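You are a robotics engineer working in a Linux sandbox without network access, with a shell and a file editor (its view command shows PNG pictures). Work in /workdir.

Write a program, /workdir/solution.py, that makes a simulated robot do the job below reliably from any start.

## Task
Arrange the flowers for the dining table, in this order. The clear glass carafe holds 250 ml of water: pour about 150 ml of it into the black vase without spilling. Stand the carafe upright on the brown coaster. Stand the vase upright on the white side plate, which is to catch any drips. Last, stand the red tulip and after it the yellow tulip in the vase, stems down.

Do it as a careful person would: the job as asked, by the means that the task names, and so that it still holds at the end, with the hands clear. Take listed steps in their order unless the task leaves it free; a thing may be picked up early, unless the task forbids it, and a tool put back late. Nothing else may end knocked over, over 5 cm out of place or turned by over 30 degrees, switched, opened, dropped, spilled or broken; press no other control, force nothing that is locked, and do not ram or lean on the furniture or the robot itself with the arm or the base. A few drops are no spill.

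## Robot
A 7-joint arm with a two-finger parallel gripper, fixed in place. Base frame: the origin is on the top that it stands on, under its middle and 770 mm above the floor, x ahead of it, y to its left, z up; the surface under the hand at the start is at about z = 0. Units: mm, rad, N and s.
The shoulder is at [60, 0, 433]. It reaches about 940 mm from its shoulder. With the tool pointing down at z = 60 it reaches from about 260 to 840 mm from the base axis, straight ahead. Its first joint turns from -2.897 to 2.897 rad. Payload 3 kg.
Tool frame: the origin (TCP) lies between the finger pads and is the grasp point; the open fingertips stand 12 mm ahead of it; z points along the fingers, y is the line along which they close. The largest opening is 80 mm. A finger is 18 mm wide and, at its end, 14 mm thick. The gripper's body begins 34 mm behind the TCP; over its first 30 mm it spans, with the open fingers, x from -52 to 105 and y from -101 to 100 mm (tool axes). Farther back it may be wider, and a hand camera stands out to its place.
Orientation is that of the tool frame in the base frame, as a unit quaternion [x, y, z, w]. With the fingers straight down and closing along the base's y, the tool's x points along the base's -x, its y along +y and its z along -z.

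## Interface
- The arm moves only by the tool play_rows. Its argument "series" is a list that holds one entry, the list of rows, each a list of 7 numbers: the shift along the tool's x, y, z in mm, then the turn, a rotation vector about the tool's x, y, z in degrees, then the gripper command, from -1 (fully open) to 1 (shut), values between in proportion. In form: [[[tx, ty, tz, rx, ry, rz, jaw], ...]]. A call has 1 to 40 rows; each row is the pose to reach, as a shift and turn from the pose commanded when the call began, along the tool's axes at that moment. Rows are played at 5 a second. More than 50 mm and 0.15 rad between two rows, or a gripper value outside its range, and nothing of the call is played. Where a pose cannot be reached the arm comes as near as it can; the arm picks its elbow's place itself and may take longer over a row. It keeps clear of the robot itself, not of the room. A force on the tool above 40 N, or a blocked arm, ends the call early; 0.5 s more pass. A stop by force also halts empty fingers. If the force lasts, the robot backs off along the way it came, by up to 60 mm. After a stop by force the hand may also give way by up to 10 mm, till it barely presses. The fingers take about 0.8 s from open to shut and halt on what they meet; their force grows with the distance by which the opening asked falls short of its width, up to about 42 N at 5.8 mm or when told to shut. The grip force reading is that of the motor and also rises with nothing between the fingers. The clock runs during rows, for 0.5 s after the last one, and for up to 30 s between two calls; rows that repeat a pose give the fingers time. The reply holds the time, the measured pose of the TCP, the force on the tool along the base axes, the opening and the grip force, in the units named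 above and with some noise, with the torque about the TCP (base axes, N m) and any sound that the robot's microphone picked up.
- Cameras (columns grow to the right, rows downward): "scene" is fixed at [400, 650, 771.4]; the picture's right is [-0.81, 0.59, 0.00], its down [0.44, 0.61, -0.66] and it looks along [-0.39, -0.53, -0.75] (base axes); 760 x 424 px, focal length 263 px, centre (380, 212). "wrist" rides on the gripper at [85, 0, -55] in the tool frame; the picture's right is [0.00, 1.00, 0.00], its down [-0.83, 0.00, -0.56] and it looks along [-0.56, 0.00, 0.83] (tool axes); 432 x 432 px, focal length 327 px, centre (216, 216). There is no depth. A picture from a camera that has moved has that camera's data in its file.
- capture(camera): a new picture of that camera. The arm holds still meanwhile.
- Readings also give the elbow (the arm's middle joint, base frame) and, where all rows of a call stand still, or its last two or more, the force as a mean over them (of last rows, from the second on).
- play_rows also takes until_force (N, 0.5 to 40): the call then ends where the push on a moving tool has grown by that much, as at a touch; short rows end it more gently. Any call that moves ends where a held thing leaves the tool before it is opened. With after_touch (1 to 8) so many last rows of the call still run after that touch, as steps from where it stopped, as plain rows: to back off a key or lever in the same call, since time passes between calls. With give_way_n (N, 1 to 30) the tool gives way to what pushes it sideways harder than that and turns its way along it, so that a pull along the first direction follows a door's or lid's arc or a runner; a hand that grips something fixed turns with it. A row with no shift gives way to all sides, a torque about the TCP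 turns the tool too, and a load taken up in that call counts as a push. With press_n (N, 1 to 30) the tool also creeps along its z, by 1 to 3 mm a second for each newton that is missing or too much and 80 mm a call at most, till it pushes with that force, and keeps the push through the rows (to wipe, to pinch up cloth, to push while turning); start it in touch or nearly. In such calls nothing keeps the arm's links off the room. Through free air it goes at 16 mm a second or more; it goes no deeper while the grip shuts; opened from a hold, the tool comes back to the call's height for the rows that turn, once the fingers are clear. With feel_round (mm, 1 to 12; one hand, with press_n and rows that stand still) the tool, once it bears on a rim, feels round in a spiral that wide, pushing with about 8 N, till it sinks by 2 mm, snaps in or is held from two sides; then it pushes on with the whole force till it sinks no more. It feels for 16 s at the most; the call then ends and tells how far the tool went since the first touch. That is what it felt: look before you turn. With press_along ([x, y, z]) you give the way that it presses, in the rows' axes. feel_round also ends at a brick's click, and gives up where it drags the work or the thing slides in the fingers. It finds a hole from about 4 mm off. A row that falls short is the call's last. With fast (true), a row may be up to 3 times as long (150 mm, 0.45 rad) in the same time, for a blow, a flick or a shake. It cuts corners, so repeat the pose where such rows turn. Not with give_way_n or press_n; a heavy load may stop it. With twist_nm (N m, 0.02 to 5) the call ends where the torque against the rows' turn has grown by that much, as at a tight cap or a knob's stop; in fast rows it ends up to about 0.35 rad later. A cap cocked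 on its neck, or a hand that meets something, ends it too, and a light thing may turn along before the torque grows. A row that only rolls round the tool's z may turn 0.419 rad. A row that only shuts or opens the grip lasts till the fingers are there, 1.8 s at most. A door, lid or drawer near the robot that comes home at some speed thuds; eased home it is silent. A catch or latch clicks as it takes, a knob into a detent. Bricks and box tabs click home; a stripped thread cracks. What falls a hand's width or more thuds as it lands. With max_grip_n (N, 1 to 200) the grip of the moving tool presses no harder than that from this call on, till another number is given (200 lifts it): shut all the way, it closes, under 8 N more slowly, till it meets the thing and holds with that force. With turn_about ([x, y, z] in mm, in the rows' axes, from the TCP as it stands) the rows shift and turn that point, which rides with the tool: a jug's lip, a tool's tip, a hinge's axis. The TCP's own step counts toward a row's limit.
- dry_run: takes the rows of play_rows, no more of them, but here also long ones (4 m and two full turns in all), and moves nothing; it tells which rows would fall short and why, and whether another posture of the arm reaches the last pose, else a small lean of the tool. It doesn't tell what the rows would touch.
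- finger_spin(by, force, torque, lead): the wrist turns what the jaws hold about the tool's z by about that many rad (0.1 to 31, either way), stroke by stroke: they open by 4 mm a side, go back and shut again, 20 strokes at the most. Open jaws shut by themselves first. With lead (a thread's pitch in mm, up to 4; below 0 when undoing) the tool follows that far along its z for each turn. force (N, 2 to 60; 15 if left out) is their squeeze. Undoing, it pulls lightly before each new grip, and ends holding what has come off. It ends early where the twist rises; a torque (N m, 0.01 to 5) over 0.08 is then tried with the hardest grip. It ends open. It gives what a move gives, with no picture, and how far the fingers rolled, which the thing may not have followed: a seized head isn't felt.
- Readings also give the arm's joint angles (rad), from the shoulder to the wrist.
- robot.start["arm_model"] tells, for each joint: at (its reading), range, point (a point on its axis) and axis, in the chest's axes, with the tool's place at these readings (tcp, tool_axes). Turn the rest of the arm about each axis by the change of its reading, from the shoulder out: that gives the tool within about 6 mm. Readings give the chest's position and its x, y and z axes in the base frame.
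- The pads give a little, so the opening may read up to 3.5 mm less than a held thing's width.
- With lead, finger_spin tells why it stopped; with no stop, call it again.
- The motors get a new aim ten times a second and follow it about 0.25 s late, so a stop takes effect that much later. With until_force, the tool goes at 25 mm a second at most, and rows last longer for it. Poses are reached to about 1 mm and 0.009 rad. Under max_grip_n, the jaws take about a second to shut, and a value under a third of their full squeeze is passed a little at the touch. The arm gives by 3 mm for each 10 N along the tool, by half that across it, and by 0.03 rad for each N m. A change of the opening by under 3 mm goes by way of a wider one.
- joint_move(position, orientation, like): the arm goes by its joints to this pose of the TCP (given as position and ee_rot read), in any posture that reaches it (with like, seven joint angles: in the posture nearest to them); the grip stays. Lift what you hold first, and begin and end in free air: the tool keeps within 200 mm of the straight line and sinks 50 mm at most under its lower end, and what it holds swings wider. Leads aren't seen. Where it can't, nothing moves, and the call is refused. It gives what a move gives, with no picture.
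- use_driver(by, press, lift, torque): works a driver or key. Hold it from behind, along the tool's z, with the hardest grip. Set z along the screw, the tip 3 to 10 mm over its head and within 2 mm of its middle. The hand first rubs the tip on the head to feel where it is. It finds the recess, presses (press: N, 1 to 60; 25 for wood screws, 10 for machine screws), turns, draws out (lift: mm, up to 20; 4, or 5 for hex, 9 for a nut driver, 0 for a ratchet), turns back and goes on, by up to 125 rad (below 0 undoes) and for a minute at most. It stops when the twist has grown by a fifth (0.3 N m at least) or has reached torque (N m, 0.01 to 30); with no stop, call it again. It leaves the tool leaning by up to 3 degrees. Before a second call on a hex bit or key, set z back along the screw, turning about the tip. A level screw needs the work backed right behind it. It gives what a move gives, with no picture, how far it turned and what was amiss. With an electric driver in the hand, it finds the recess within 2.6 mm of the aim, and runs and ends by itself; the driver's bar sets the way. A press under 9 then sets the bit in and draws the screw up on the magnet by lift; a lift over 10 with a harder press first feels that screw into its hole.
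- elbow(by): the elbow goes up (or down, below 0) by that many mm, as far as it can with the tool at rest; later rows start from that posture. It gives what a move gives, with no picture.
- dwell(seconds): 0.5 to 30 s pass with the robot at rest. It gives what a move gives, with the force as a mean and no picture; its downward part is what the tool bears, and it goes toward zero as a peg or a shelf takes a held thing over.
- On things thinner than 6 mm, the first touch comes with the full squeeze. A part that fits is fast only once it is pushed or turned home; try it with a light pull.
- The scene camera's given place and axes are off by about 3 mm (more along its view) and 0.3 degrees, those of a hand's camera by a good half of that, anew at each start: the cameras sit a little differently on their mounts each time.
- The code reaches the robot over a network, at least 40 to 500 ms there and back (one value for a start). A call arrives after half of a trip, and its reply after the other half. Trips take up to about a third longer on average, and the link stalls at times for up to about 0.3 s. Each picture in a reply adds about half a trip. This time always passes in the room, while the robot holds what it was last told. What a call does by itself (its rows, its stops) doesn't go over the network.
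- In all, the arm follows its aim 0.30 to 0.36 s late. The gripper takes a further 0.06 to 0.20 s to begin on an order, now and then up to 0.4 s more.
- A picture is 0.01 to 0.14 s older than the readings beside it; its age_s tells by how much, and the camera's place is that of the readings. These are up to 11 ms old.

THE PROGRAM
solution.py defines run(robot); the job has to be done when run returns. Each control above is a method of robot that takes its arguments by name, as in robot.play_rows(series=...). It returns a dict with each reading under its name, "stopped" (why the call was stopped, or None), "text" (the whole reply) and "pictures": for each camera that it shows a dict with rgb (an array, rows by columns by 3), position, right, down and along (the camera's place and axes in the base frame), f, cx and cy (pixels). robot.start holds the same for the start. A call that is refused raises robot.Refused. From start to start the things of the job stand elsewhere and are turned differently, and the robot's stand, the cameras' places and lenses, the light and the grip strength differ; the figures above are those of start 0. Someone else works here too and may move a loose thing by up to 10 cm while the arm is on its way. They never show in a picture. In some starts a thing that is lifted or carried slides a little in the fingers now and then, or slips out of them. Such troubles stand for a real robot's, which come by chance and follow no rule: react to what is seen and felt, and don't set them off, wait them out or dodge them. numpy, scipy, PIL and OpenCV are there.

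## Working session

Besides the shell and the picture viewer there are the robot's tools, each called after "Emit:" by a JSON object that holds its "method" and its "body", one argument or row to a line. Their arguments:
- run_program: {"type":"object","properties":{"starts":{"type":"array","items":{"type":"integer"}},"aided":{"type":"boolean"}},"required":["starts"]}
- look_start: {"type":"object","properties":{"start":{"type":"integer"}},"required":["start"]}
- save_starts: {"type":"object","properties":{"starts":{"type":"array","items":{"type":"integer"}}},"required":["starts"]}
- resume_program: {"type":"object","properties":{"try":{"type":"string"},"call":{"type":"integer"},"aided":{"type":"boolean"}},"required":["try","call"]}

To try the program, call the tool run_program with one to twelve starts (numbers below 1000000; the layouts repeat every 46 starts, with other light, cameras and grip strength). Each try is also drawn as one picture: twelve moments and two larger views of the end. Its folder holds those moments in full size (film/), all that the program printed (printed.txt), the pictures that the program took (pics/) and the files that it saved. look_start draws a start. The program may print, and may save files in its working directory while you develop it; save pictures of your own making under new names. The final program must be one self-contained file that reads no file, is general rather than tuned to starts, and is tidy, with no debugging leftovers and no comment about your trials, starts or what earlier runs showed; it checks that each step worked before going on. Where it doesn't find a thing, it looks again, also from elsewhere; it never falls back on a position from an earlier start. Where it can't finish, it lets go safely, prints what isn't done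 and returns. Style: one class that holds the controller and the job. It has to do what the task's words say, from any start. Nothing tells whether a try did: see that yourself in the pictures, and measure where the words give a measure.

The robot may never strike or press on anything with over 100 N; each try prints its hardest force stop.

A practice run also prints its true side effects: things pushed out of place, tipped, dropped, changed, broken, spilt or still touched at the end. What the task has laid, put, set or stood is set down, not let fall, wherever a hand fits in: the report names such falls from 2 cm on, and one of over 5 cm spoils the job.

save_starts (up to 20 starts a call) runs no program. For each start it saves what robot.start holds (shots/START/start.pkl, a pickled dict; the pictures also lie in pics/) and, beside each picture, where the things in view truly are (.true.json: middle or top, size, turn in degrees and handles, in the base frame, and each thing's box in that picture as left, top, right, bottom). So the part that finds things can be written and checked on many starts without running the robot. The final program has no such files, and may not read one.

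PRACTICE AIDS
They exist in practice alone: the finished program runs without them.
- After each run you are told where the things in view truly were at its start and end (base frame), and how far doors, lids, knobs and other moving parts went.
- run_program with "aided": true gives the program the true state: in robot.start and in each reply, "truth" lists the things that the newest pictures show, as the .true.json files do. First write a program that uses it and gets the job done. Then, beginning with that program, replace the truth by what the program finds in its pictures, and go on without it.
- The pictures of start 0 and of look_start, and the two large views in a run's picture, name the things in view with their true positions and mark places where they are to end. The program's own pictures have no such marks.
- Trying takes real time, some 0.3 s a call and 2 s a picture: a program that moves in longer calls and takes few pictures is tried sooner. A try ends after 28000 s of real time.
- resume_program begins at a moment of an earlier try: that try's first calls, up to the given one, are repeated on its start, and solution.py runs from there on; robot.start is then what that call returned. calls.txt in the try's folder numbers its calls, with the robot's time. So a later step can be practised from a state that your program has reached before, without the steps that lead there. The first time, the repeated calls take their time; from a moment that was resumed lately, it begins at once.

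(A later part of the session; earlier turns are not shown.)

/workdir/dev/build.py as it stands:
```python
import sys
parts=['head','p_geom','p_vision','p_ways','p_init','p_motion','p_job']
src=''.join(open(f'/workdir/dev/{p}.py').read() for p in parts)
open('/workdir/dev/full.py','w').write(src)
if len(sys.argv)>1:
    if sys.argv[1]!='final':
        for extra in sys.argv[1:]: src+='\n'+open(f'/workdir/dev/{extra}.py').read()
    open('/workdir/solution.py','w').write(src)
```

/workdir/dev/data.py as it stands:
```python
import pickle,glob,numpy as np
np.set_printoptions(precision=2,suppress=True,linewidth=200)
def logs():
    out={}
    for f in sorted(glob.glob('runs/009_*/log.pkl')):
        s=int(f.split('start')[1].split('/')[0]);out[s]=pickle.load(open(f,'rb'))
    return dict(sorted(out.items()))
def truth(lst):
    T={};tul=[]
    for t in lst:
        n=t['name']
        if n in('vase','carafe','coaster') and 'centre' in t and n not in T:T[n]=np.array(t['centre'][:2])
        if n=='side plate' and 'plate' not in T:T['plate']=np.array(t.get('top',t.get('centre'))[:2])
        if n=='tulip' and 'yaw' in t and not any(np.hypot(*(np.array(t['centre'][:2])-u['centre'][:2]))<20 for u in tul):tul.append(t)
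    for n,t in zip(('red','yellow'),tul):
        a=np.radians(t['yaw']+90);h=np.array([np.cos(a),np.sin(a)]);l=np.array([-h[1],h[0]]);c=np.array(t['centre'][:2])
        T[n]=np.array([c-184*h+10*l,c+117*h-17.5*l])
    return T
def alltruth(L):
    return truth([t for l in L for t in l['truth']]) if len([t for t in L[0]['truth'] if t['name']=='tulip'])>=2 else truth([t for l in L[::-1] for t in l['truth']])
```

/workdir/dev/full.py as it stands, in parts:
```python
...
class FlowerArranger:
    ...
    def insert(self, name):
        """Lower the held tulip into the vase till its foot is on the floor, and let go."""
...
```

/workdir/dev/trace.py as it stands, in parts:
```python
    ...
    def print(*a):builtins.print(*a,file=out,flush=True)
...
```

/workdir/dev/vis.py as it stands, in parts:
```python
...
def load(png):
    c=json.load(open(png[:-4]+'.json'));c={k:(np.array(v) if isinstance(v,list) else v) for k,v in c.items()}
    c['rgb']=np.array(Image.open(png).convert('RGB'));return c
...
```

Emit:
{"method": "run_program", "body": {
  "starts": [34,35,36,37,38,39,40,41,42,43,45]
}}

```text
start 34: the program ran to its end; ended at 67 s after 45 calls; force stops 0; side effects: none; picture: runs/036_start34/film.png
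truly, at the start (base frame, mm): carafe middle [604.0, -255.0, 125.0], turned -10.0 degrees; vase middle [372.0, -106.0, 100.0], turned -112.0 degrees; coaster middle [594.0, 314.0, 3.0], turned 1.0 degrees; side plate top [286.0, 191.0, 6.0], turned 125.0 degrees; tulip middle [404.0, -347.0, 8.0], turned -135.0 degrees; vase top [372.0, -106.0, 8.0], turned -112.0 degrees; tulip middle [325.0, -425.0, 9.0], turned -135.0 degrees
truly, at the end (base frame, mm): carafe middle [604.0, -255.0, 125.0], turned -10.0 degrees; vase middle [372.0, -106.0, 100.0], turned -112.0 degrees; coaster middle [594.0, 314.0, 3.0], turned 1.0 degrees; side plate top [286.0, 191.0, 6.0], turned 125.0 degrees; tulip middle [404.0, -347.0, 8.0], turned -135.0 degrees; tulip middle [325.0, -425.0, 9.0], turned -135.0 degrees

start 35: the program ran to its end; ended at 52 s after 39 calls; force stops 0; side effects: none; picture: runs/036_start35/film.png
truly, at the start (base frame, mm): carafe middle [265.0, 100.0, 125.0], turned -12.0 degrees; vase middle [471.0, -67.0, 100.0], turned 136.0 degrees; coaster middle [352.0, -373.0, 3.0], turned 152.0 degrees; side plate top [630.0, -288.0, 6.0], turned 86.0 degrees; tulip middle [480.0, 241.0, 8.0], turned 45.0 degrees; tulip middle [559.0, 319.0, 9.0], turned 45.0 degrees
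truly, at the end (base frame, mm): carafe middle [265.0, 100.0, 125.0], turned -12.0 degrees; vase middle [471.0, -67.0, 100.0], turned 136.0 degrees; coaster middle [352.0, -373.0, 3.0], turned 152.0 degrees; side plate top [630.0, -288.0, 6.0], turned 86.0 degrees; tulip middle [480.0, 241.0, 8.0], turned 45.0 degrees; tulip middle [559.0, 319.0, 9.0], turned 45.0 degrees

start 36: the program ran to its end; ended at 49 s after 33 calls; force stops 0; side effects: none; picture: runs/036_start36/film.png
truly, at the start (base frame, mm): carafe middle [605.0, -185.0, 125.0], turned -112.0 degrees; vase middle [421.0, -280.0, 100.0], turned 64.0 degrees; coaster middle [347.0, -37.0, 3.0], turned 2.0 degrees; side plate top [93.0, -273.0, 6.0], turned -180.0 degrees; tulip middle [531.0, -510.0, 8.0], turned -90.0 degrees; tulip middle [531.0, -621.0, 9.0], turned -90.0 degrees
truly, at the end (base frame, mm): carafe middle [605.0, -185.0, 125.0], turned -112.0 degrees; vase middle [421.0, -280.0, 100.0], turned 64.0 degrees; coaster middle [347.0, -37.0, 3.0], turned 2.0 degrees; side plate top [93.0, -273.0, 6.0], turned -180.0 degrees; tulip middle [531.0, -510.0, 8.0], turned -90.0 degrees; tulip middle [531.0, -621.0, 9.0], turned -90.0 degrees

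start 37: the program ran to its end; ended at 50 s after 33 calls; force stops 0; side effects: none; picture: runs/036_start37/film.png
truly, at the start (base frame, mm): carafe middle [275.0, 328.0, 125.0], turned -168.0 degrees; vase middle [374.0, 150.0, 100.0], turned 76.0 degrees; coaster middle [589.0, -35.0, 3.0], turned -75.0 degrees; side plate top [716.0, 296.0, 6.0], turned 114.0 degrees; tulip middle [219.0, 460.0, 8.0], turned 90.0 degrees; tulip middle [219.0, 571.0, 9.0], turned 90.0 degrees
truly, at the end (base frame, mm): carafe middle [275.0, 328.0, 125.0], turned -168.0 degrees; vase middle [374.0, 150.0, 100.0], turned 76.0 degrees; coaster middle [589.0, -35.0, 3.0], turned -75.0 degrees; side plate top [716.0, 296.0, 6.0], turned 114.0 degrees; tulip middle [219.0, 460.0, 8.0], turned 90.0 degrees; tulip middle [219.0, 571.0, 9.0], turned 90.0 degrees

start 38: the program ran to its end; ended at 42 s after 33 calls; force stops 0; side effects: none; picture: runs/036_start38/film.png
truly, at the start (base frame, mm): carafe middle [551.0, 387.0, 125.0], turned 59.0 degrees; vase middle [271.0, 326.0, 100.0], turned 174.0 degrees; coaster middle [304.0, 661.0, 3.0], turned -152.0 degrees; side plate top [48.0, 276.0, 6.0], turned 102.0 degrees; tulip middle [481.0, 90.0, 8.0], turned -90.0 degrees; tulip middle [481.0, -21.0, 9.0], turned -90.0 degrees
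truly, at the end (base frame, mm): carafe middle [551.0, 387.0, 125.0], turned 59.0 degrees; vase middle [271.0, 326.0, 100.0], turned 174.0 degrees; coaster middle [304.0, 661.0, 3.0], turned -152.0 degrees; side plate top [48.0, 276.0, 6.0], turned 102.0 degrees; tulip middle [481.0, 90.0, 8.0], turned -90.0 degrees; tulip middle [481.0, -21.0, 9.0], turned -90.0 degrees

start 39: the program ran to its end; ended at 73 s after 47 calls; force stops 0; side effects: none; picture: runs/036_start39/film.png
truly, at the start (base frame, mm): carafe middle [362.0, 190.0, 125.0], turned -147.0 degrees; vase middle [634.0, 270.0, 100.0], turned 156.0 degrees; coaster middle [189.0, 328.0, 3.0], turned 57.0 degrees; side plate top [320.0, -158.0, 6.0], turned -86.0 degrees; tulip middle [736.0, 156.0, 8.0], turned -45.0 degrees; tulip middle [814.0, 78.0, 9.0], turned -45.0 degrees
truly, at the end (base frame, mm): carafe middle [362.0, 190.0, 125.0], turned -147.0 degrees; vase middle [634.0, 270.0, 100.0], turned 156.0 degrees; coaster middle [189.0, 328.0, 3.0], turned 57.0 degrees; side plate top [320.0, -158.0, 6.0], turned -86.0 degrees; tulip middle [736.0, 156.0, 8.0], turned -45.0 degrees; tulip middle [814.0, 78.0, 9.0], turned -45.0 degrees

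start 40: the program ran to its end; ended at 57 s after 44 calls; force stops 0; side effects: none; picture: runs/036_start40/film.png
truly, at the start (base frame, mm): carafe middle [576.0, -156.0, 125.0], turned 177.0 degrees; vase middle [446.0, -5.0, 100.0], turned -6.0 degrees; coaster middle [593.0, 149.0, 3.0], turned -113.0 degrees; side plate top [268.0, 190.0, 6.0], turned -20.0 degrees; tulip middle [404.0, -347.0, 8.0], turned -135.0 degrees; tulip middle [326.0, -425.0, 9.0], turned -135.0 degrees
truly, at the end (base frame, mm): carafe middle [576.0, -156.0, 125.0], turned 177.0 degrees; vase middle [446.0, -5.0, 100.0], turned -6.0 degrees; coaster middle [593.0, 149.0, 3.0], turned -113.0 degrees; side plate top [268.0, 190.0, 6.0], turned -20.0 degrees; tulip middle [404.0, -347.0, 8.0], turned -135.0 degrees; tulip middle [326.0, -425.0, 9.0], turned -135.0 degrees

start 41: the program ran to its end; ended at 71 s after 47 calls; force stops 0; side effects: none; picture: runs/036_start41/film.png
truly, at the start (base frame, mm): carafe middle [549.0, 544.0, 125.0], turned 4.0 degrees; vase middle [415.0, -84.0, 100.0], turned 59.0 degrees; coaster middle [261.0, 349.0, 3.0], turned 139.0 degrees; side plate top [295.0, 100.0, 6.0], turned 145.0 degrees; tulip middle [736.0, 156.0, 8.0], turned -45.0 degrees; tulip middle [814.0, 78.0, 9.0], turned -45.0 degrees
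truly, at the end (base frame, mm): carafe middle [549.0, 544.0, 125.0], turned 4.0 degrees; vase middle [415.0, -84.0, 100.0], turned 59.0 degrees; coaster middle [261.0, 349.0, 3.0], turned 139.0 degrees; side plate top [295.0, 100.0, 6.0], turned 145.0 degrees; tulip middle [736.0, 156.0, 8.0], turned -45.0 degrees; tulip middle [814.0, 78.0, 9.0], turned -45.0 degrees

start 42: the program ran to its end; ended at 74 s after 40 calls; force stops 0; side effects: none; picture: runs/036_start42/film.png
truly, at the start (base frame, mm): carafe middle [723.0, 71.0, 125.0], turned 80.0 degrees; vase middle [320.0, 110.0, 100.0], turned -22.0 degrees; coaster middle [590.0, 380.0, 3.0], turned -175.0 degrees; side plate top [82.0, 365.0, 6.0], turned 171.0 degrees; tulip middle [298.0, -170.0, 8.0], turned -135.0 degrees; tulip middle [219.0, -249.0, 9.0], turned -135.0 degrees
truly, at the end (base frame, mm): carafe middle [723.0, 71.0, 125.0], turned 80.0 degrees; vase middle [320.0, 110.0, 100.0], turned -22.0 degrees; coaster middle [590.0, 380.0, 3.0], turned -175.0 degrees; side plate top [82.0, 365.0, 6.0], turned 171.0 degrees; tulip middle [298.0, -170.0, 8.0], turned -135.0 degrees; tulip middle [219.0, -249.0, 9.0], turned -135.0 degrees

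start 43: the program ran to its end; ended at 70 s after 40 calls; force stops 0; side effects: none; picture: runs/036_start43/film.png
truly, at the start (base frame, mm): carafe middle [486.0, 414.0, 125.0], turned 110.0 degrees; vase middle [593.0, 107.0, 100.0], turned -104.0 degrees; coaster middle [272.0, 278.0, 3.0], turned -140.0 degrees; side plate top [253.0, -206.0, 6.0], turned -126.0 degrees; tulip middle [736.0, 15.0, 8.0], turned -45.0 degrees; tulip middle [814.0, -63.0, 9.0], turned -45.0 degrees
truly, at the end (base frame, mm): carafe middle [486.0, 414.0, 125.0], turned 110.0 degrees; vase middle [593.0, 107.0, 100.0], turned -104.0 degrees; coaster middle [272.0, 278.0, 3.0], turned -140.0 degrees; side plate top [253.0, -206.0, 6.0], turned -126.0 degrees; tulip middle [736.0, 15.0, 8.0], turned -45.0 degrees; tulip middle [814.0, -63.0, 9.0], turned -45.0 degrees

start 45: the program ran to its end; ended at 69 s after 47 calls; force stops 0; side effects: none; picture: runs/036_start45/film.png
truly, at the start (base frame, mm): carafe middle [591.0, 440.0, 125.0], turned 21.0 degrees; vase middle [429.0, -87.0, 100.0], turned -74.0 degrees; coaster middle [138.0, 401.0, 3.0], turned 0.0 degrees; side plate top [327.0, 172.0, 6.0], turned -103.0 degrees; tulip middle [736.0, 156.0, 8.0], turned -45.0 degrees; tulip middle [814.0, 78.0, 9.0], turned -45.0 degrees
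truly, at the end (base frame, mm): carafe middle [591.0, 440.0, 125.0], turned 21.0 degrees; vase middle [429.0, -87.0, 100.0], turned -74.0 degrees; coaster middle [138.0, 401.0, 3.0], turned 0.0 degrees; side plate top [327.0, 172.0, 6.0], turned -103.0 degrees; tulip middle [736.0, 156.0, 8.0], turned -45.0 degrees; tulip middle [814.0, 78.0, 9.0], turned -45.0 degrees
```

```bash
cd /workdir; python3 - <<'E'
import sys,pickle,glob,numpy as np;sys.path.insert(0,'dev')
from full import *
for r in sorted(glob.glob('runs/03[3-6]_start*/sv.pkl'),key=lambda r:int(r.split('start')[1].split('/')[0])):
    s=int(r.split('start')[1].split('/')[0]);O=pickle.load(open(r,'rb'))
    n=[len(p) for p,h,c in O];dev=[round(max(np.linalg.norm(p[k]-O[0][0][k]) for k in p if k in O[0][0])) for p,h,c in O]
    cl=[len(c) for p,h,c in O]
    if min(n)<6 or max(dev)>10 or cl!=[1,1,1]:print(s,n,dev,[[tuple(int(x) for x in k[:3]) for k in c] for p,h,c in O])
E
tail -14 /tmp/fake.txt | cut -c1-150; pgrep -f fake.py; python3 dev/build.py final; wc -l solution.py
```

```text
1 [6, 6, 6] [0, 1, 1] [[(-260, 272, 111)], [(-268, 272, 118), (-364, 248, 73)], [(-284, 264, 113), (-204, 304, 72)]]
8 [6, 6, 6] [0, 1, 1] [[(-252, 280, 111)], [(-260, 272, 112), (-348, 264, 80)], [(-284, 272, 113), (-204, 312, 72)]]
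16 [6, 6, 6] [0, 2, 1] [[(324, -216, 83), (380, -232, 80)], [(356, -216, 86)], [(356, -216, 85)]]
18 [6, 6, 6] [0, 11, 4] [[(300, -160, 83)], [(308, -168, 90)], [(308, -176, 91)]]
24 [6, 6, 6] [0, 6, 6] [[(-252, 280, 112)], [(-236, 312, 80)], []]
39 [6, 6, 6] [0, 8, 43] [[(84, -264, 102)], [(76, -264, 104)], [(76, -256, 104)]]
42 [6, 6, 6] [0, 3, 13] [[(-124, 488, 108)], [(-132, 496, 112)], [(-140, 496, 112)]]
22   25s sim 308s calls 91 pics 31 [chain 0.63] [chain 0.78] | all done
23   20s sim 331s calls 106 pics 36 [chain 0.54] [chain 0.88] | all done
24   31s sim 318s calls 94 pics 31 [chain 0.60] [chain 0.78] | all done
25   23s sim 316s calls 92 pics 31 [chain 0.36] [chain 0.85] | all done
26   30s sim 307s calls 91 pics 31 [chain 0.61] [chain 0.91] | all done
27   20s sim 346s calls 108 pics 36 [chain 0.70] [chain 1.19] | all done
28   20s sim 341s calls 106 pics 36 [chain 0.63] [chain 1.08] | all done
29   19s sim 337s calls 107 pics 36 [chain 0.54] [chain 0.91] | all done
30   19s sim 313s calls 93 pics 31 [chain 0.33] [chain 0.85] | all done
31   30s sim 315s calls 92 pics 31 [chain 0.59] [chain 0.79] | all done
32   19s sim 325s calls 97 pics 31 [chain 1.18] [none] [88/115 out1.0 L5.4] | all done
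33   35s sim 349s calls 111 pics 36 [none] [0/27 out0.2 L2.9] [none] [0/53 out0.5 L3.4] | all done
34   31s sim 327s calls 96 pics 31 [chain 0.52] [chain 0.93] | all done
35   23s sim 312s calls 91 pics 31 [chain 0.35] [chain 0.84] | all done
1494 solution.py
```

Emit:
{"method": "run_program", "body": {
  "starts": [953,1024,1384,1470,1542]
}}

```text
start 953: the program ran to its end; ended at 513 s after 208 calls; force stops 0; side effects: none; picture: runs/037_start953/film.png
truly, at the start (base frame, mm): carafe middle [455.0, 359.0, 125.0], turned 153.0 degrees; vase middle [525.0, 98.0, 100.0], turned -69.0 degrees; coaster middle [388.0, -23.0, 3.0], turned -114.0 degrees; side plate top [318.0, -283.0, 6.0], turned 70.0 degrees; tulip middle [736.0, 15.0, 8.0], turned -45.0 degrees; tulip middle [814.0, -63.0, 9.0], turned -45.0 degrees
truly, at the end (base frame, mm): carafe middle [385.0, -18.0, 131.0], turned -64.0 degrees; vase middle [318.0, -279.0, 106.0], turned -106.0 degrees; coaster middle [389.0, -24.0, 3.0], turned -114.0 degrees; side plate top [318.0, -283.0, 6.0], turned 70.0 degrees; tulip middle [306.0, -300.0, 182.0], turned -97.0 degrees; vase top [318.0, -279.0, 14.0], turned -106.0 degrees; tulip middle [294.0, -288.0, 185.0], turned -133.0 degrees
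poured 149 ml
all done

start 1024: the program ran to its end; ended at 556 s after 254 calls; force stops 0; side effects: none; picture: runs/037_start1024/film.png
truly, at the start (base frame, mm): carafe middle [648.0, 101.0, 125.0], turned 160.0 degrees; vase middle [348.0, 255.0, 100.0], turned -110.0 degrees; coaster middle [493.0, 509.0, 3.0], turned 49.0 degrees; side plate top [57.0, 304.0, 6.0], turned 142.0 degrees; tulip middle [298.0, -170.0, 8.0], turned -135.0 degrees; tulip middle [219.0, -248.0, 9.0], turned -135.0 degrees
truly, at the end (base frame, mm): vase middle [58.0, 302.0, 106.0], turned -103.0 degrees; tulip middle [35.0, 295.0, 182.0], turned -136.0 degrees; tulip middle [46.0, 281.0, 186.0], turned -66.0 degrees
poured 152 ml
trying to stand the yellow tulip in the vase: the yellow tulip slipped out of the fingers
all done

start 1384: the program ran to its end; ended at 554 s after 238 calls; force stops 0; side effects: none; picture: runs/037_start1384/film.png
truly, at the start (base frame, mm): carafe middle [530.0, 532.0, 125.0], turned -27.0 degrees; vase middle [520.0, -107.0, 100.0], turned -127.0 degrees; coaster middle [295.0, 302.0, 3.0], turned 153.0 degrees; side plate top [293.0, 18.0, 6.0], turned -139.0 degrees; tulip middle [807.0, 86.0, 8.0], turned -45.0 degrees; tulip middle [885.0, 8.0, 9.0], turned -45.0 degrees
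truly, at the end (base frame, mm): carafe middle [298.0, 300.0, 131.0], turned 11.0 degrees; vase middle [289.0, 17.0, 106.0], turned -112.0 degrees; coaster middle [295.0, 302.0, 3.0], turned 153.0 degrees; tulip middle [286.0, 40.0, 183.0], turned 131.0 degrees; tulip middle [270.0, 29.0, 186.0], turned -147.0 degrees
poured 157 ml
all done

start 1470: the program ran to its end; ended at 469 s after 205 calls; force stops 1, the hardest at 40 N; side effects: none; picture: runs/037_start1470/film.png
truly, at the start (base frame, mm): carafe middle [299.0, 80.0, 125.0], turned 33.0 degrees; vase middle [501.0, -95.0, 100.0], turned 69.0 degrees; coaster middle [131.0, -302.0, 3.0], turned 74.0 degrees; side plate top [658.0, -384.0, 6.0], turned 21.0 degrees; tulip middle [480.0, 170.0, 8.0], turned 45.0 degrees; tulip middle [558.0, 248.0, 9.0], turned 45.0 degrees
truly, at the end (base frame, mm): carafe middle [132.0, -306.0, 131.0], turned -109.0 degrees; vase middle [660.0, -381.0, 106.0], turned 32.0 degrees; coaster middle [130.0, -301.0, 3.0], turned 73.0 degrees; side plate top [658.0, -384.0, 6.0], turned 21.0 degrees; tulip middle [682.0, -383.0, 183.0], turned 39.0 degrees; vase top [660.0, -381.0, 14.0], turned 32.0 degrees; tulip middle [661.0, -352.0, 194.0], turned 26.0 degrees
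poured 153 ml
all done

start 1542: the program ran to its end; ended at 531 s after 233 calls; force stops 0; side effects: none; picture: runs/037_start1542/film.png
truly, at the start (base frame, mm): carafe middle [685.0, 589.0, 125.0], turned -126.0 degrees; vase middle [378.0, 247.0, 100.0], turned -14.0 degrees; coaster middle [301.0, 605.0, 3.0], turned -10.0 degrees; side plate top [4.0, 293.0, 6.0], turned 111.0 degrees; tulip middle [531.0, 90.0, 8.0], turned -90.0 degrees; vase top [378.0, 247.0, 8.0], turned -14.0 degrees; tulip middle [531.0, -21.0, 9.0], turned -90.0 degrees
truly, at the end (base frame, mm): carafe middle [297.0, 605.0, 131.0], turned -57.0 degrees; vase middle [4.0, 293.0, 106.0], turned 48.0 degrees; coaster middle [302.0, 605.0, 3.0], turned -10.0 degrees; side plate top [4.0, 293.0, 6.0], turned 111.0 degrees; tulip middle [-14.0, 281.0, 183.0], turned -95.0 degrees; vase top [4.0, 293.0, 14.0], turned 48.0 degrees; tulip middle [-24.0, 292.0, 193.0], turned 145.0 degrees
poured 151 ml
trying to stand the vase on the plate: the vase slid or touched something on its way
all done
```

```bash
cd /workdir; cp solution.py dev/final_c.py; cat > dev/ends.py <<'E'
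import sys,glob,cv2,numpy as np
T=[]
for f in sorted(glob.glob(f'runs/{sys.argv[1]}_start*/film.png')):
    im=cv2.imread(f);t=np.hstack([cv2.resize(im[620:980,0:640],(560,315)),cv2.resize(im[600:1000,760:1160],(315,315))])
    cv2.putText(t,f.split('start')[1].split('/')[0],(5,25),0,.8,(0,0,255),2);T.append(t)
if len(T)%2:T.append(T[0]*0)
cv2.imwrite('/tmp/ends.png',np.vstack([np.hstack(T[i:i+2]) for i in range(0,len(T),2)]))
E
python3 dev/ends.py 037; ls runs/037_start1470; grep -v "joint_move$\|capture$\|play_rows$\|dwell$" runs/037_start1470/calls.txt | head; cat runs/037_start1470/printed.txt
```

```text
calls.txt
film
film.png
pics
printed.txt
solution.py
poured 153 ml
all done
```

View /tmp/ends.png

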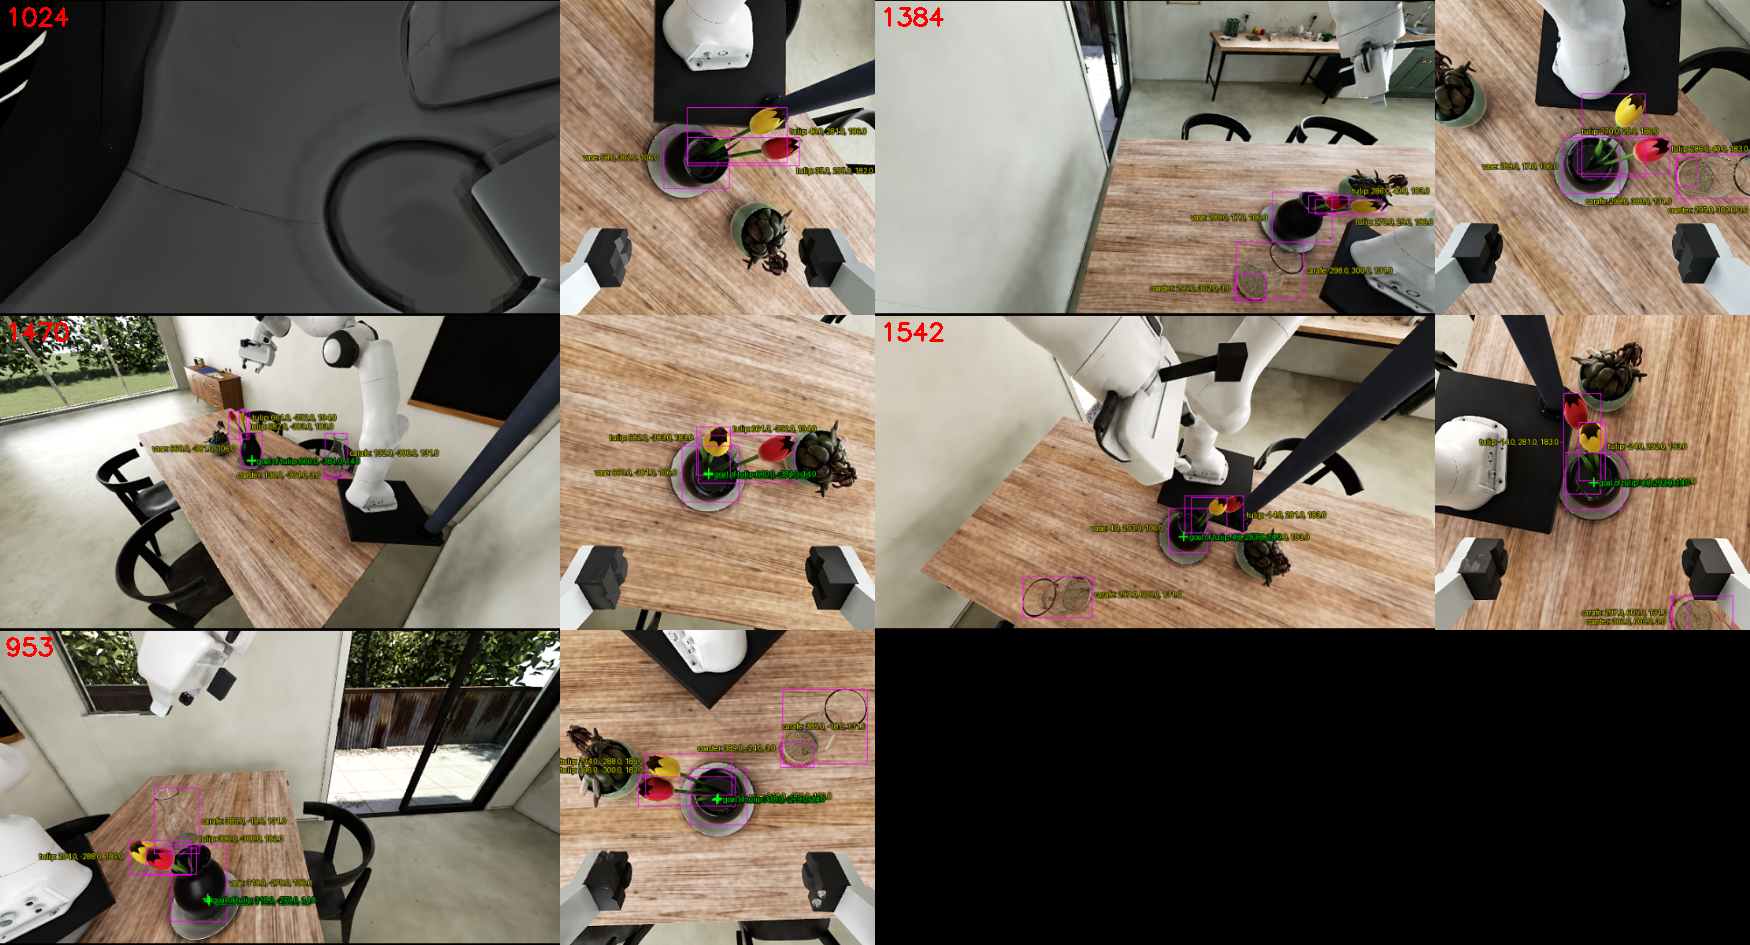

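```bash
cd /workdir; sed -n 148,330p dev/p_job.py; ls runs/037_start1024/film runs/037_start1470/pics | tr '\n' ' '
```

```text
        views, expected = [], [tulip for tulip in TULIPS if tulip in (name, *self.standing)]
        for attempt in range(3):
            views.append(self.look_at(self.places["vase"] + 260 * UP, 400, attempt))
            if not attempt:
                self.locate(views, "vase", 15)
                views.append(self.look("scene"))
                self.watch(views[1])
            found = {tulip: find_head(views, tulip, self.places["vase"] + heads) for tulip in expected}
            seen = {tulip: place for tulip, (place, vote) in found.items() if vote > 0.9}
            if len(seen) == len(expected):
                break
        self.places = {other: place for other, place in self.places.items() if other not in self.standing} | seen
        self.standing = list(seen)
        return name in seen

    def covered(self, mat):
        """Whether this is a mat with something on it."""
        return mat in MATS.values() and mat in self.places and any(
            np.linalg.norm((self.places[name] - self.places[mat])[:2]) < POSTS[name][0][0] + POSTS[mat][0][0] - 20
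            for name in MATS if name in self.places)

    def spot_for(self, name):
        """Where a thing is to stand on its mat."""
        return clear_of_stand(at(self.places[MATS[name]], BASE_TOP), max(OUTLINES[name])[0])

    def find_on_mat(self, name):
        """Whether a thing stands on the middle of its mat."""
        self.find(name)
        if self.covered(MATS[name]):
            self.has_moved(self.look("wrist", name), MATS[name])
            if np.linalg.norm((self.places[name] - self.spot_for(name))[:2]) < 16:
                self.places[name] = at(self.places[name], BASE_TOP)
                self.placed.add(name)
        return name in self.placed

    # ------------------------------------------------------------ picking up and setting down

    def go_to_best(self, plans, room, what):
        """Travel to the beginning of the best plan that there is a way to."""
        for plan in plans[:4]:
            route = self.route(self.joints, plan.start, room)
            if route:
                self.travel(plan.start, room, route)
                return plan
        raise RuntimeError(f"the arm can't reach {what}")

    def frame_of(self, name, yaw):
        """A thing's frame where it is now; that of a round thing may face any yaw."""
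        return lying(self.places[name], self.headings[name]) if name in TULIPS else upright(self.places[name], yaw)

    def plan_pick(self, name, by_foot=False):
        """Plans for reaching a thing and lifting it; their first label is the turn of its frame and the hold."""
        yaws = [0.0] if name in TULIPS else np.arange(0, 2 * np.pi, np.pi / (12 if name == "carafe" else 6))
        choices = [((yaw, hold), approach(name, self.frame_of(name, yaw) @ hold)[0], cost)
                   for yaw in yaws for hold, cost in holds(name, by_foot)]

        def way_in(plan):
            yaw, hold = plan.labels[0]
            frames = approach(name, self.frame_of(name, yaw) @ hold)
            return [(None, between(frames + [shifted(frames[-1], LIFT[name] * UP)]), 0)]

        fingers = [(0, side * (OPENING[name] / 2 + 8), -14, 18) for side in (1, -1)]
        plans = self.begin(choices, self.room(), 8 if name in TULIPS else 4)
        return self.extend(plans, way_in, self.room(fingers, near=TULIPS if name in TULIPS else [name]), 120)

    def widening(self, plans, onward):
        """What onward makes of the best plans, or of more of them if that isn't good."""
        found = []
        for some in (plans[:20], plans[20:]):
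            if some and not (found and found[0].cost < 0.6):
                found = sorted(found + onward(some), key=lambda plan: plan.cost)
        return found

    def pick_up(self, name, onward, by_foot=False):
        """Grip a thing in a way that suits what onward makes of the plans, and lift it a little."""
        doubted, touches = False, 0
        for _ in range(4):
            plan = self.go_to_best(self.widening(self.plan_pick(name, by_foot), onward), self.room(), f"the {name}")
            (yaw, hold), planned = plan.labels[0], self.frame_of(name, 0)
            self.set_opening(OPENING[name] + (PAST_LEAF * touches if name in TULIPS else 0))
            self.check_unmoved(but=name)
            if not self.locate([self.look("wrist")], name) and not doubted:
                doubted = True
                self.find(name)
                continue
            change = abs(self.frame_of(name, 0) - planned)
            if change[:3, 3].max() < 20 and change[:3, :3].max() < 0.15:
                if self.reach_in(name, yaw, hold):
                    break
                touches += 1
        else:
            raise RuntimeError(f"the fingers didn't get round the {name}")
        self.set_opening(0, 3)
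        width, (least, most) = self.reading["gripper_width"], GRIPPED_WIDTH[name]
        if not least < width < most:
            self.withdraw(name)
            raise RuntimeError(f"the fingers closed to {width:.0f} mm, not on the {name}")
        self.held = {"name": name, "hold": hold, "width": width, "by foot": by_foot, "from": self.frame_of(name, yaw)}
        del self.places[name]
        self.play([shifted(self.tool, LIFT[name] * UP)], step=12)
        if name not in TULIPS:
            self.balance()

    def reach_in(self, name, yaw, hold):
        """Bring the open fingers round a thing; False, with the hand back out, if it has moved or they touch it."""
        outside, lined_up, grasp = approach(name, self.frame_of(name, yaw) @ hold)
        self.play([lined_up], step=18)
        self.settle(lined_up)
        if (name == "carafe" and self.has_moved(self.look("wrist"), name)) or self.play([grasp], step=4, touch=2.5):
            self.play([lined_up, outside], step=12)
            return False
        return True

    def balance(self):
        """Find from the torque how the held thing hangs, correct the hold, and bring the thing upright."""
        name = self.held["name"]
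        for least in (0.03, 0.05, 0.05):
            forces, moments = zip(*[(self.weigh(0.5), self.reading["moment"]) for _ in range(6)])
            weight, moment = np.mean(forces), np.mean(moments, 0)
            thing = self.tool @ inverse(self.held["hold"])
            if weight < FIRST_WEIGHT[name] + (1 if name == "vase" else -1) * self.poured * NEWTON_PER_ML - 1:
                self.set_down(at(thing[:3, 3], 0))
                raise RuntimeError(f"the {name} doesn't hang free in the fingers")
            expected = apply(thing, CENTRE_OF_MASS[name] * UP) - self.tool[:3, 3]
            offset = 1000 * np.array([moment[1], -moment[0]]) / weight
            felt = at(offset, -np.sqrt(max(expected @ expected - offset @ offset, 1)))
            twist = Rotation.from_rotvec(self.tool[:3, :3].T @ np.cross(unit(felt), unit(expected)))
            if twist.magnitude() < least:
                return
            self.held["hold"] = self.held["hold"] @ pose(np.zeros(3), twist.as_matrix())
            self.settle(upright(thing[:3, 3], yaw_of(thing[:3, 0])) @ self.held["hold"])

    def lower(self, frame, force):
        """Lower the held thing till it meets something, slowly near frame; how far above frame that was."""
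        if not self.play([shifted(frame, 10 * UP)], step=5, touch=force):
            if not self.play([shifted(frame, -25 * UP)], step=1.6, touch=force):
                raise RuntimeError(f"the {self.held['name']} met nothing to stand on")
        return self.tool[2, 3] - frame[2, 3]

    def set_down(self, place):
        """Hand the weight of the held thing over to what it touches, and let go."""
        for _ in range(14):
            bearing = self.weigh(0.7)
            if bearing < 1:
                return self.release(place)
            self.play([shifted(self.tool, -np.clip(0.3 * bearing, 0.8, 2.5) * UP)], step=2)
        raise RuntimeError(f"the {self.held['name']} doesn't come to rest")

    def release(self, place):
        """Open the fingers bit by bit, so that the thing settles between them, and draw the hand back."""
        name, width, slid = self.held["name"], self.reading["gripper_width"], self.slid()
        self.held, self.places[name] = None, place
        for more in (4, 9):
            self.set_opening(min(width + more, 80), 3)
        if slid:
            self.play([shifted(self.tool, -slid * UP)], step=5, touch=2.5)
        self.withdraw(name)

    def slid(self):
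        """How far a held carafe has slid down in the fingers."""
        return self.held["hold"][2, 3] - NECK if self.held and self.held["name"] == "carafe" else 0

    def withdraw(self, name):
        """Open the fingers, so wide that a standing tulip's head can't catch between them, and draw them back."""
        self.set_opening(76 if name in self.standing else max(OPENING[name], 40), 3)
        self.play(withdrawal(name, self.tool), step=14)

    def put_back(self, name):
        """Set the held thing down where it was picked up."""
        hold, frame = self.held["hold"], self.held["from"]
        if name in TULIPS:
            room = self.room(load_of(name, hold))
            self.go_to_best(self.begin([(None, shifted(frame, 70 * UP) @ hold, 0)], room), room, "the table")
            self.lay_down(at(apply(frame, STEM * UP), 0), self.headings[name])
        else:
            self.touch_down(name, lambda: frame[:3, 3], "its old place")
            self.set_down(frame[:3, 3])

    def lay_down(self, place, yaw):
        """Lower the held tulip onto the table, and let go."""
        name = self.held["name"]
        self.play([approach(name, lying(place, yaw) @ self.held["hold"])[-1]], step=4, touch=2.5)
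        self.headings[name] = yaw
runs/037_start1024/film: 00_0s.png 01_28s.png 02_56s.png 03_81s.png 04_136s.png 05_218s.png 06_254s.png 07_326s.png 08_416s.png 09_485s.png 10_526s.png 11_556s.png  runs/037_start1470/pics: 000_scene.json 000_scene.png 000_wrist.json 000_wrist.png 002_wrist.json 002_wrist.png 004_wrist.json 004_wrist.png 005_scene.json 005_scene.png 008_wrist.json 008_wrist.png 011_wrist.json 011_wrist.png 012_scene.json 012_scene.png 017_wrist.json 017_wrist.png 020_wrist.json 020_wrist.png 022_wrist.json 022_wrist.png 026_scene.json 026_scene.png 027_wrist.json 027_wrist.png 032_wrist.json 032_wrist.png 053_scene.json 053_scene.png 055_scene.json 055_scene.png 067_scene.json 067_scene.png 098_scene.json 098_scene.png 100_scene.json 100_scene.png 120_wrist.json 120_wrist.png 121_wrist.json 121_wrist.png 124_wrist.json 124_wrist.png 127_wrist.json 127_wrist.png 130_scene.json 130_scene.png 131_wrist.json 131_wrist.png 151_scene.json 151_scene.png 153_scene.json 153_scene.png 172_wrist.json 172_wrist.png 173_wrist.json 173_wrist.png 177_wrist.json 177_wrist.png 181_scene.json 181_scene.png 182_wrist.json 182_wrist.png 192_scene.json 192_scene.png 204_wrist.json 204_wrist.png 205_scene.json 205_scene.png 208_wrist.json 208_wrist.png 211_scene.json 211_scene.png 212_wrist.json 212_wrist.png 222_scene.json 222_scene.png 233_wrist.json 233_wrist.png 234_scene.json 234_scene.png 
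```

View /workdir/runs/037_start1024/film.png

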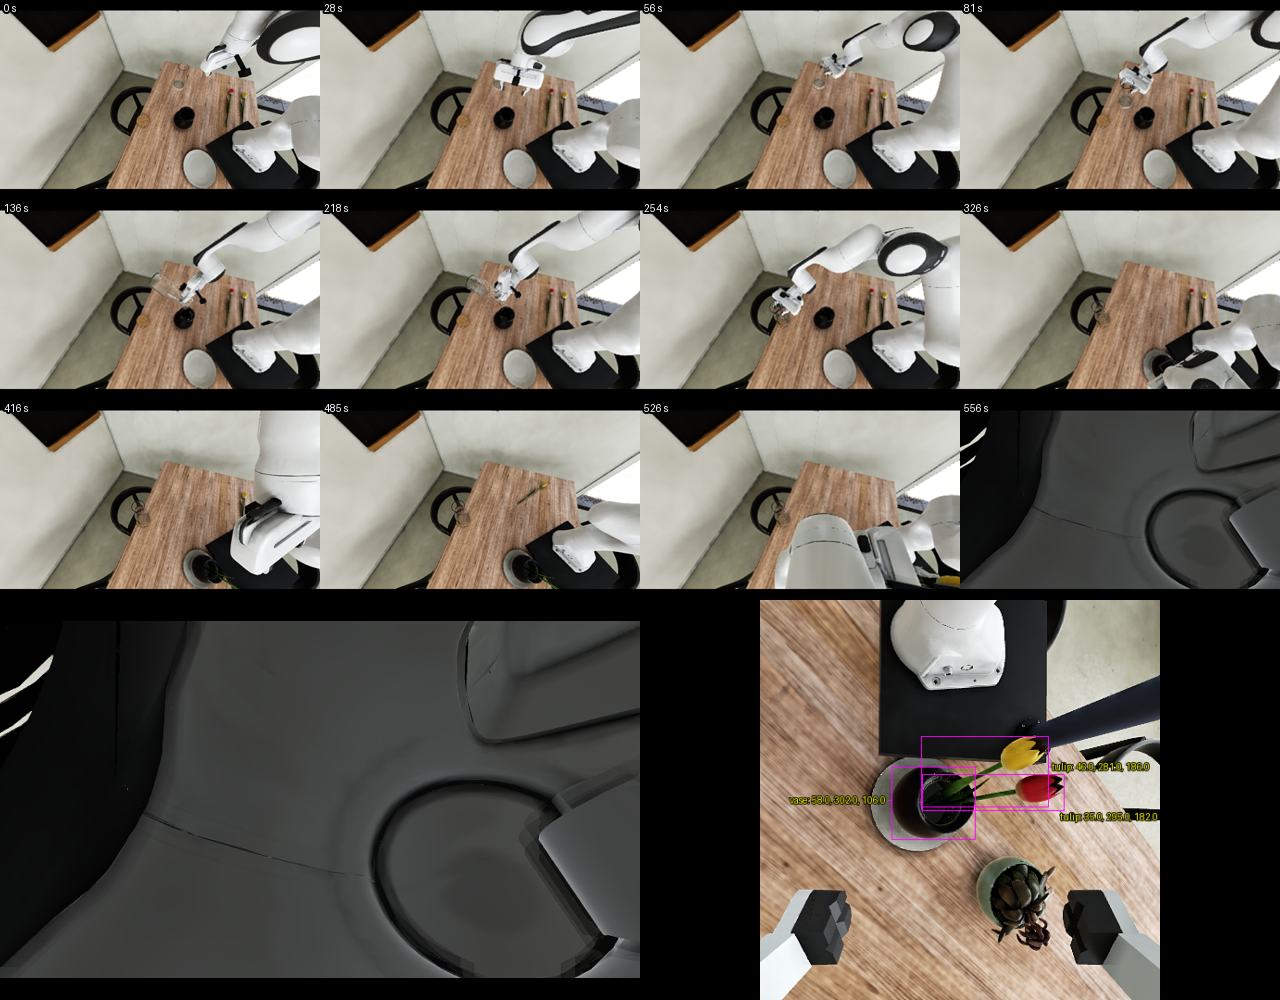

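```bash
cd /workdir; cat dev/trace.py | head -50; sed -n 556,620p dev/p_job.py; python3 dev/build.py trace
```

```text
def traced(robot,body):
    import pickle,sys,traceback,time,copy
    import builtins
    out=open('trace.txt','w')
    def print(*a):builtins.print(*a,file=out,flush=True)
    def both(*a):print(*a);builtins.print(*a)
    globals()['print']=both
    np.set_printoptions(precision=1,suppress=True,linewidth=250)
    log=[];snaps={};state={'n':0,'truth':{}}
    def chain():
        f=sys._getframe(2);out=[]
        while f and f.f_code.co_name not in('run','traced'):
            if f.f_code.co_name not in('call','<lambda>','<listcomp>','look'):out.append(f.f_code.co_name)
            f=f.f_back
        return '/'.join(out[::-1][-3:])
    def brief(tr):
        out='';k=0;seen=set()
        for t in tr or []:
            n=t['name'];c=t.get('centre',t.get('top'))
            if c is None or (n,tuple(c)) in seen:continue
            seen.add((n,tuple(c)))
            if n=='tulip':k+=1;n+=str(k)
            elif any(m==n for m,cc in seen if cc!=tuple(c)):continue
            v=(*c,t.get('tilt',0))
            if state['truth'].get(n)!=v:out+=f" {n}({c[0]:.0f},{c[1]:.0f},{c[2]:.0f} t{t.get('tilt',0)})"
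            state['truth'][n]=v
        return out
    class Proxy:
        Refused=robot.Refused;start=robot.start
        def __getattr__(s,name):
            def f(**k):
                snaps[state['n']]={a:(b if a in('table','votes') else copy.deepcopy(b)) for a,b in job.__dict__.items() if a not in('robot','reading') and not callable(b)}
                r=getattr(robot,name)(**k);state['n']+=1;c=chain()
                if name=='capture':
                    log.append(dict(n=state['n'],tag=c,cam=k['camera'],pic=r['pictures'][k['camera']],q=job.joints,width=job.reading['gripper_width'],truth=r.get('truth'),held=dict(job.held) if job.held else None,places=dict(job.places),headings=dict(job.headings),tool=job.tool))
                    print(f"#{state['n']} PIC{len(log)-1} {k['camera']} {c}"+brief(r.get('truth')))
                else:
                    print(f"#{state['n']} t{r['clock']:.0f} {c} p{np.array(r['position'])} F{np.array(r.get('mean force',r['force']))} M{np.array(r['moment'])*100} w{r['gripper_width']} g{r['grasp_force']:.0f}",(r['stopped'] or '')[:110],*[l for l in r['text'].splitlines() if 'sound' in l or 'heard' in l],brief(r.get('truth')))
                return r
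            return f
    job=FlowerArranger(Proxy())
    sig=job.sighting
    def sighting(views,name,reach):
        r=sig(views,name,reach);print('  LOC',name,r[0],f'{np.degrees(r[1]):.0f} v{r[2]:.2f}','False' if r[2]<.4 and reach>20 and len(views[0]['hidden'][0])<500 else '');return r
    job.sighting=sighting
    try:body(job)
    except Exception:traceback.print_exc(file=sys.stdout)
    for l in log:l['pic']={k:v for k,v in l['pic'].items()}
    pickle.dump(log,open('log.pkl','wb'))
        def insertable(plans):
            return [plan._replace(cost=plan.cost + best.cost) for hold, group in self.by_hold(plans)
                    for best in self.plan_insertion(name, hold)[:1] for plan in group]

        def onward(plans):
            raised = self.plan_raising(plans, name)
            return self.plan_bringing(raised[:24], name) + insertable(
                [plan._replace(cost=plan.cost + more) for some, more in ((raised, 0.8), (plans, 2)) for plan in some])

        self.find(name)
        if not insertable(self.plan_pick(name)):
            self.pick_up(name, lambda plans: self.plan_laying(plans, name), by_foot=True)
            self.lay_down(*self.carry(lambda plans: self.plan_laying(plans, name), "a place within reach").labels[0])
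            self.find(name)
        self.pick_up(name, onward)

    def bring_tulip(self, name):
        """Bring the held tulip over the vase, upright for as much of the way as the arm allows; its way in."""
        hold, raised = self.held["hold"], self.plan_raising(self.from_here(), name)
        brought = self.plan_bringing(raised, name)
        if brought:
            plan = brought[0]
            for way in plan.ways[:2]:
                self.play(way, step=30, step_angle=0.11)
        else:
            if raised:
                self.play(raised[0].ways[0], step=30, step_angle=0.11)
            plan = self.go_to_best(self.plan_insertion(name, hold), self.room(load_of(name, hold)), "the vase")
        self.settle(plan.labels[-2][0] @ hold)
        return plan.labels[-2]

    def insert(self, name):
        """Lower the held tulip into the vase till its foot is on the floor, and let go."""
        frames = self.bring_tulip(name)
        self.check_unmoved()
        over, inside, leaning = frames @ self.held["hold"]
        floor = shifted(leaning, -12 * UP)
        try:
            self.play([inside, leaning], step=5, step_angle=0.03, touch=2.5)
            for _ in range(3):
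                if self.tool[2, 3] > floor[2, 3] + 45 or self.lower(floor, 2) < 8:
                    break
            if self.tool[2, 3] > floor[2, 3] + 30:
                raise RuntimeError(f"the {name} didn't reach the floor of the vase")
        except RuntimeError:
            if self.held:
                self.play([inside, over] if self.tool[2, 3] < inside[2, 3] else [over], step=12)
            raise
        self.standing.append(name)
        self.release(apply(frames[-1], (STEM + HEAD / 2) * UP) + 15 * leaning[:3, 2])

    def put_in_vase(self, name):
        """Stand a tulip in the vase unless it is there already, and see that it stands there."""
        if (name in self.places and name not in self.standing) or not self.find_in_vase(name):
            self.pick_tulip(name)
            self.insert(name)
            if not self.find_in_vase(name):
                raise RuntimeError(f"the {name} can't be seen in the vase")

    def open_steps(self):
        """What remains to be done by all that is known: for each step its words, its method and its thing."""
        steps = []
        if self.poured < POUR_ML - 20:
            steps.append((f"pour {POUR_ML:.0f} ml of water into the vase", self.water_vase, "carafe"))
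        steps += [(f"stand the {name} on the {mat}", self.move_to_mat, name)
```

Emit:
{"method": "run_program", "body": {
  "starts": [1470]
}}

```text
start 1470: the program ran to its end; ended at 481 s after 214 calls; force stops 0; side effects: none; picture: runs/038_start1470/film.png
truly, at the start (base frame, mm): carafe middle [299.0, 80.0, 125.0], turned 33.0 degrees; vase middle [501.0, -95.0, 100.0], turned 69.0 degrees; coaster middle [131.0, -302.0, 3.0], turned 74.0 degrees; side plate top [658.0, -384.0, 6.0], turned 21.0 degrees; tulip middle [480.0, 170.0, 8.0], turned 45.0 degrees; tulip middle [558.0, 248.0, 9.0], turned 45.0 degrees
truly, at the end (base frame, mm): carafe middle [131.0, -305.0, 131.0], turned -109.0 degrees; vase middle [661.0, -381.0, 106.0], turned 32.0 degrees; coaster middle [131.0, -301.0, 3.0], turned 74.0 degrees; side plate top [658.0, -384.0, 6.0], turned 21.0 degrees; tulip middle [684.0, -381.0, 182.0], turned 29.0 degrees; vase top [661.0, -381.0, 14.0], turned 32.0 degrees; tulip middle [663.0, -352.0, 194.0], turned 27.0 degrees
poured 152 ml
all done
```

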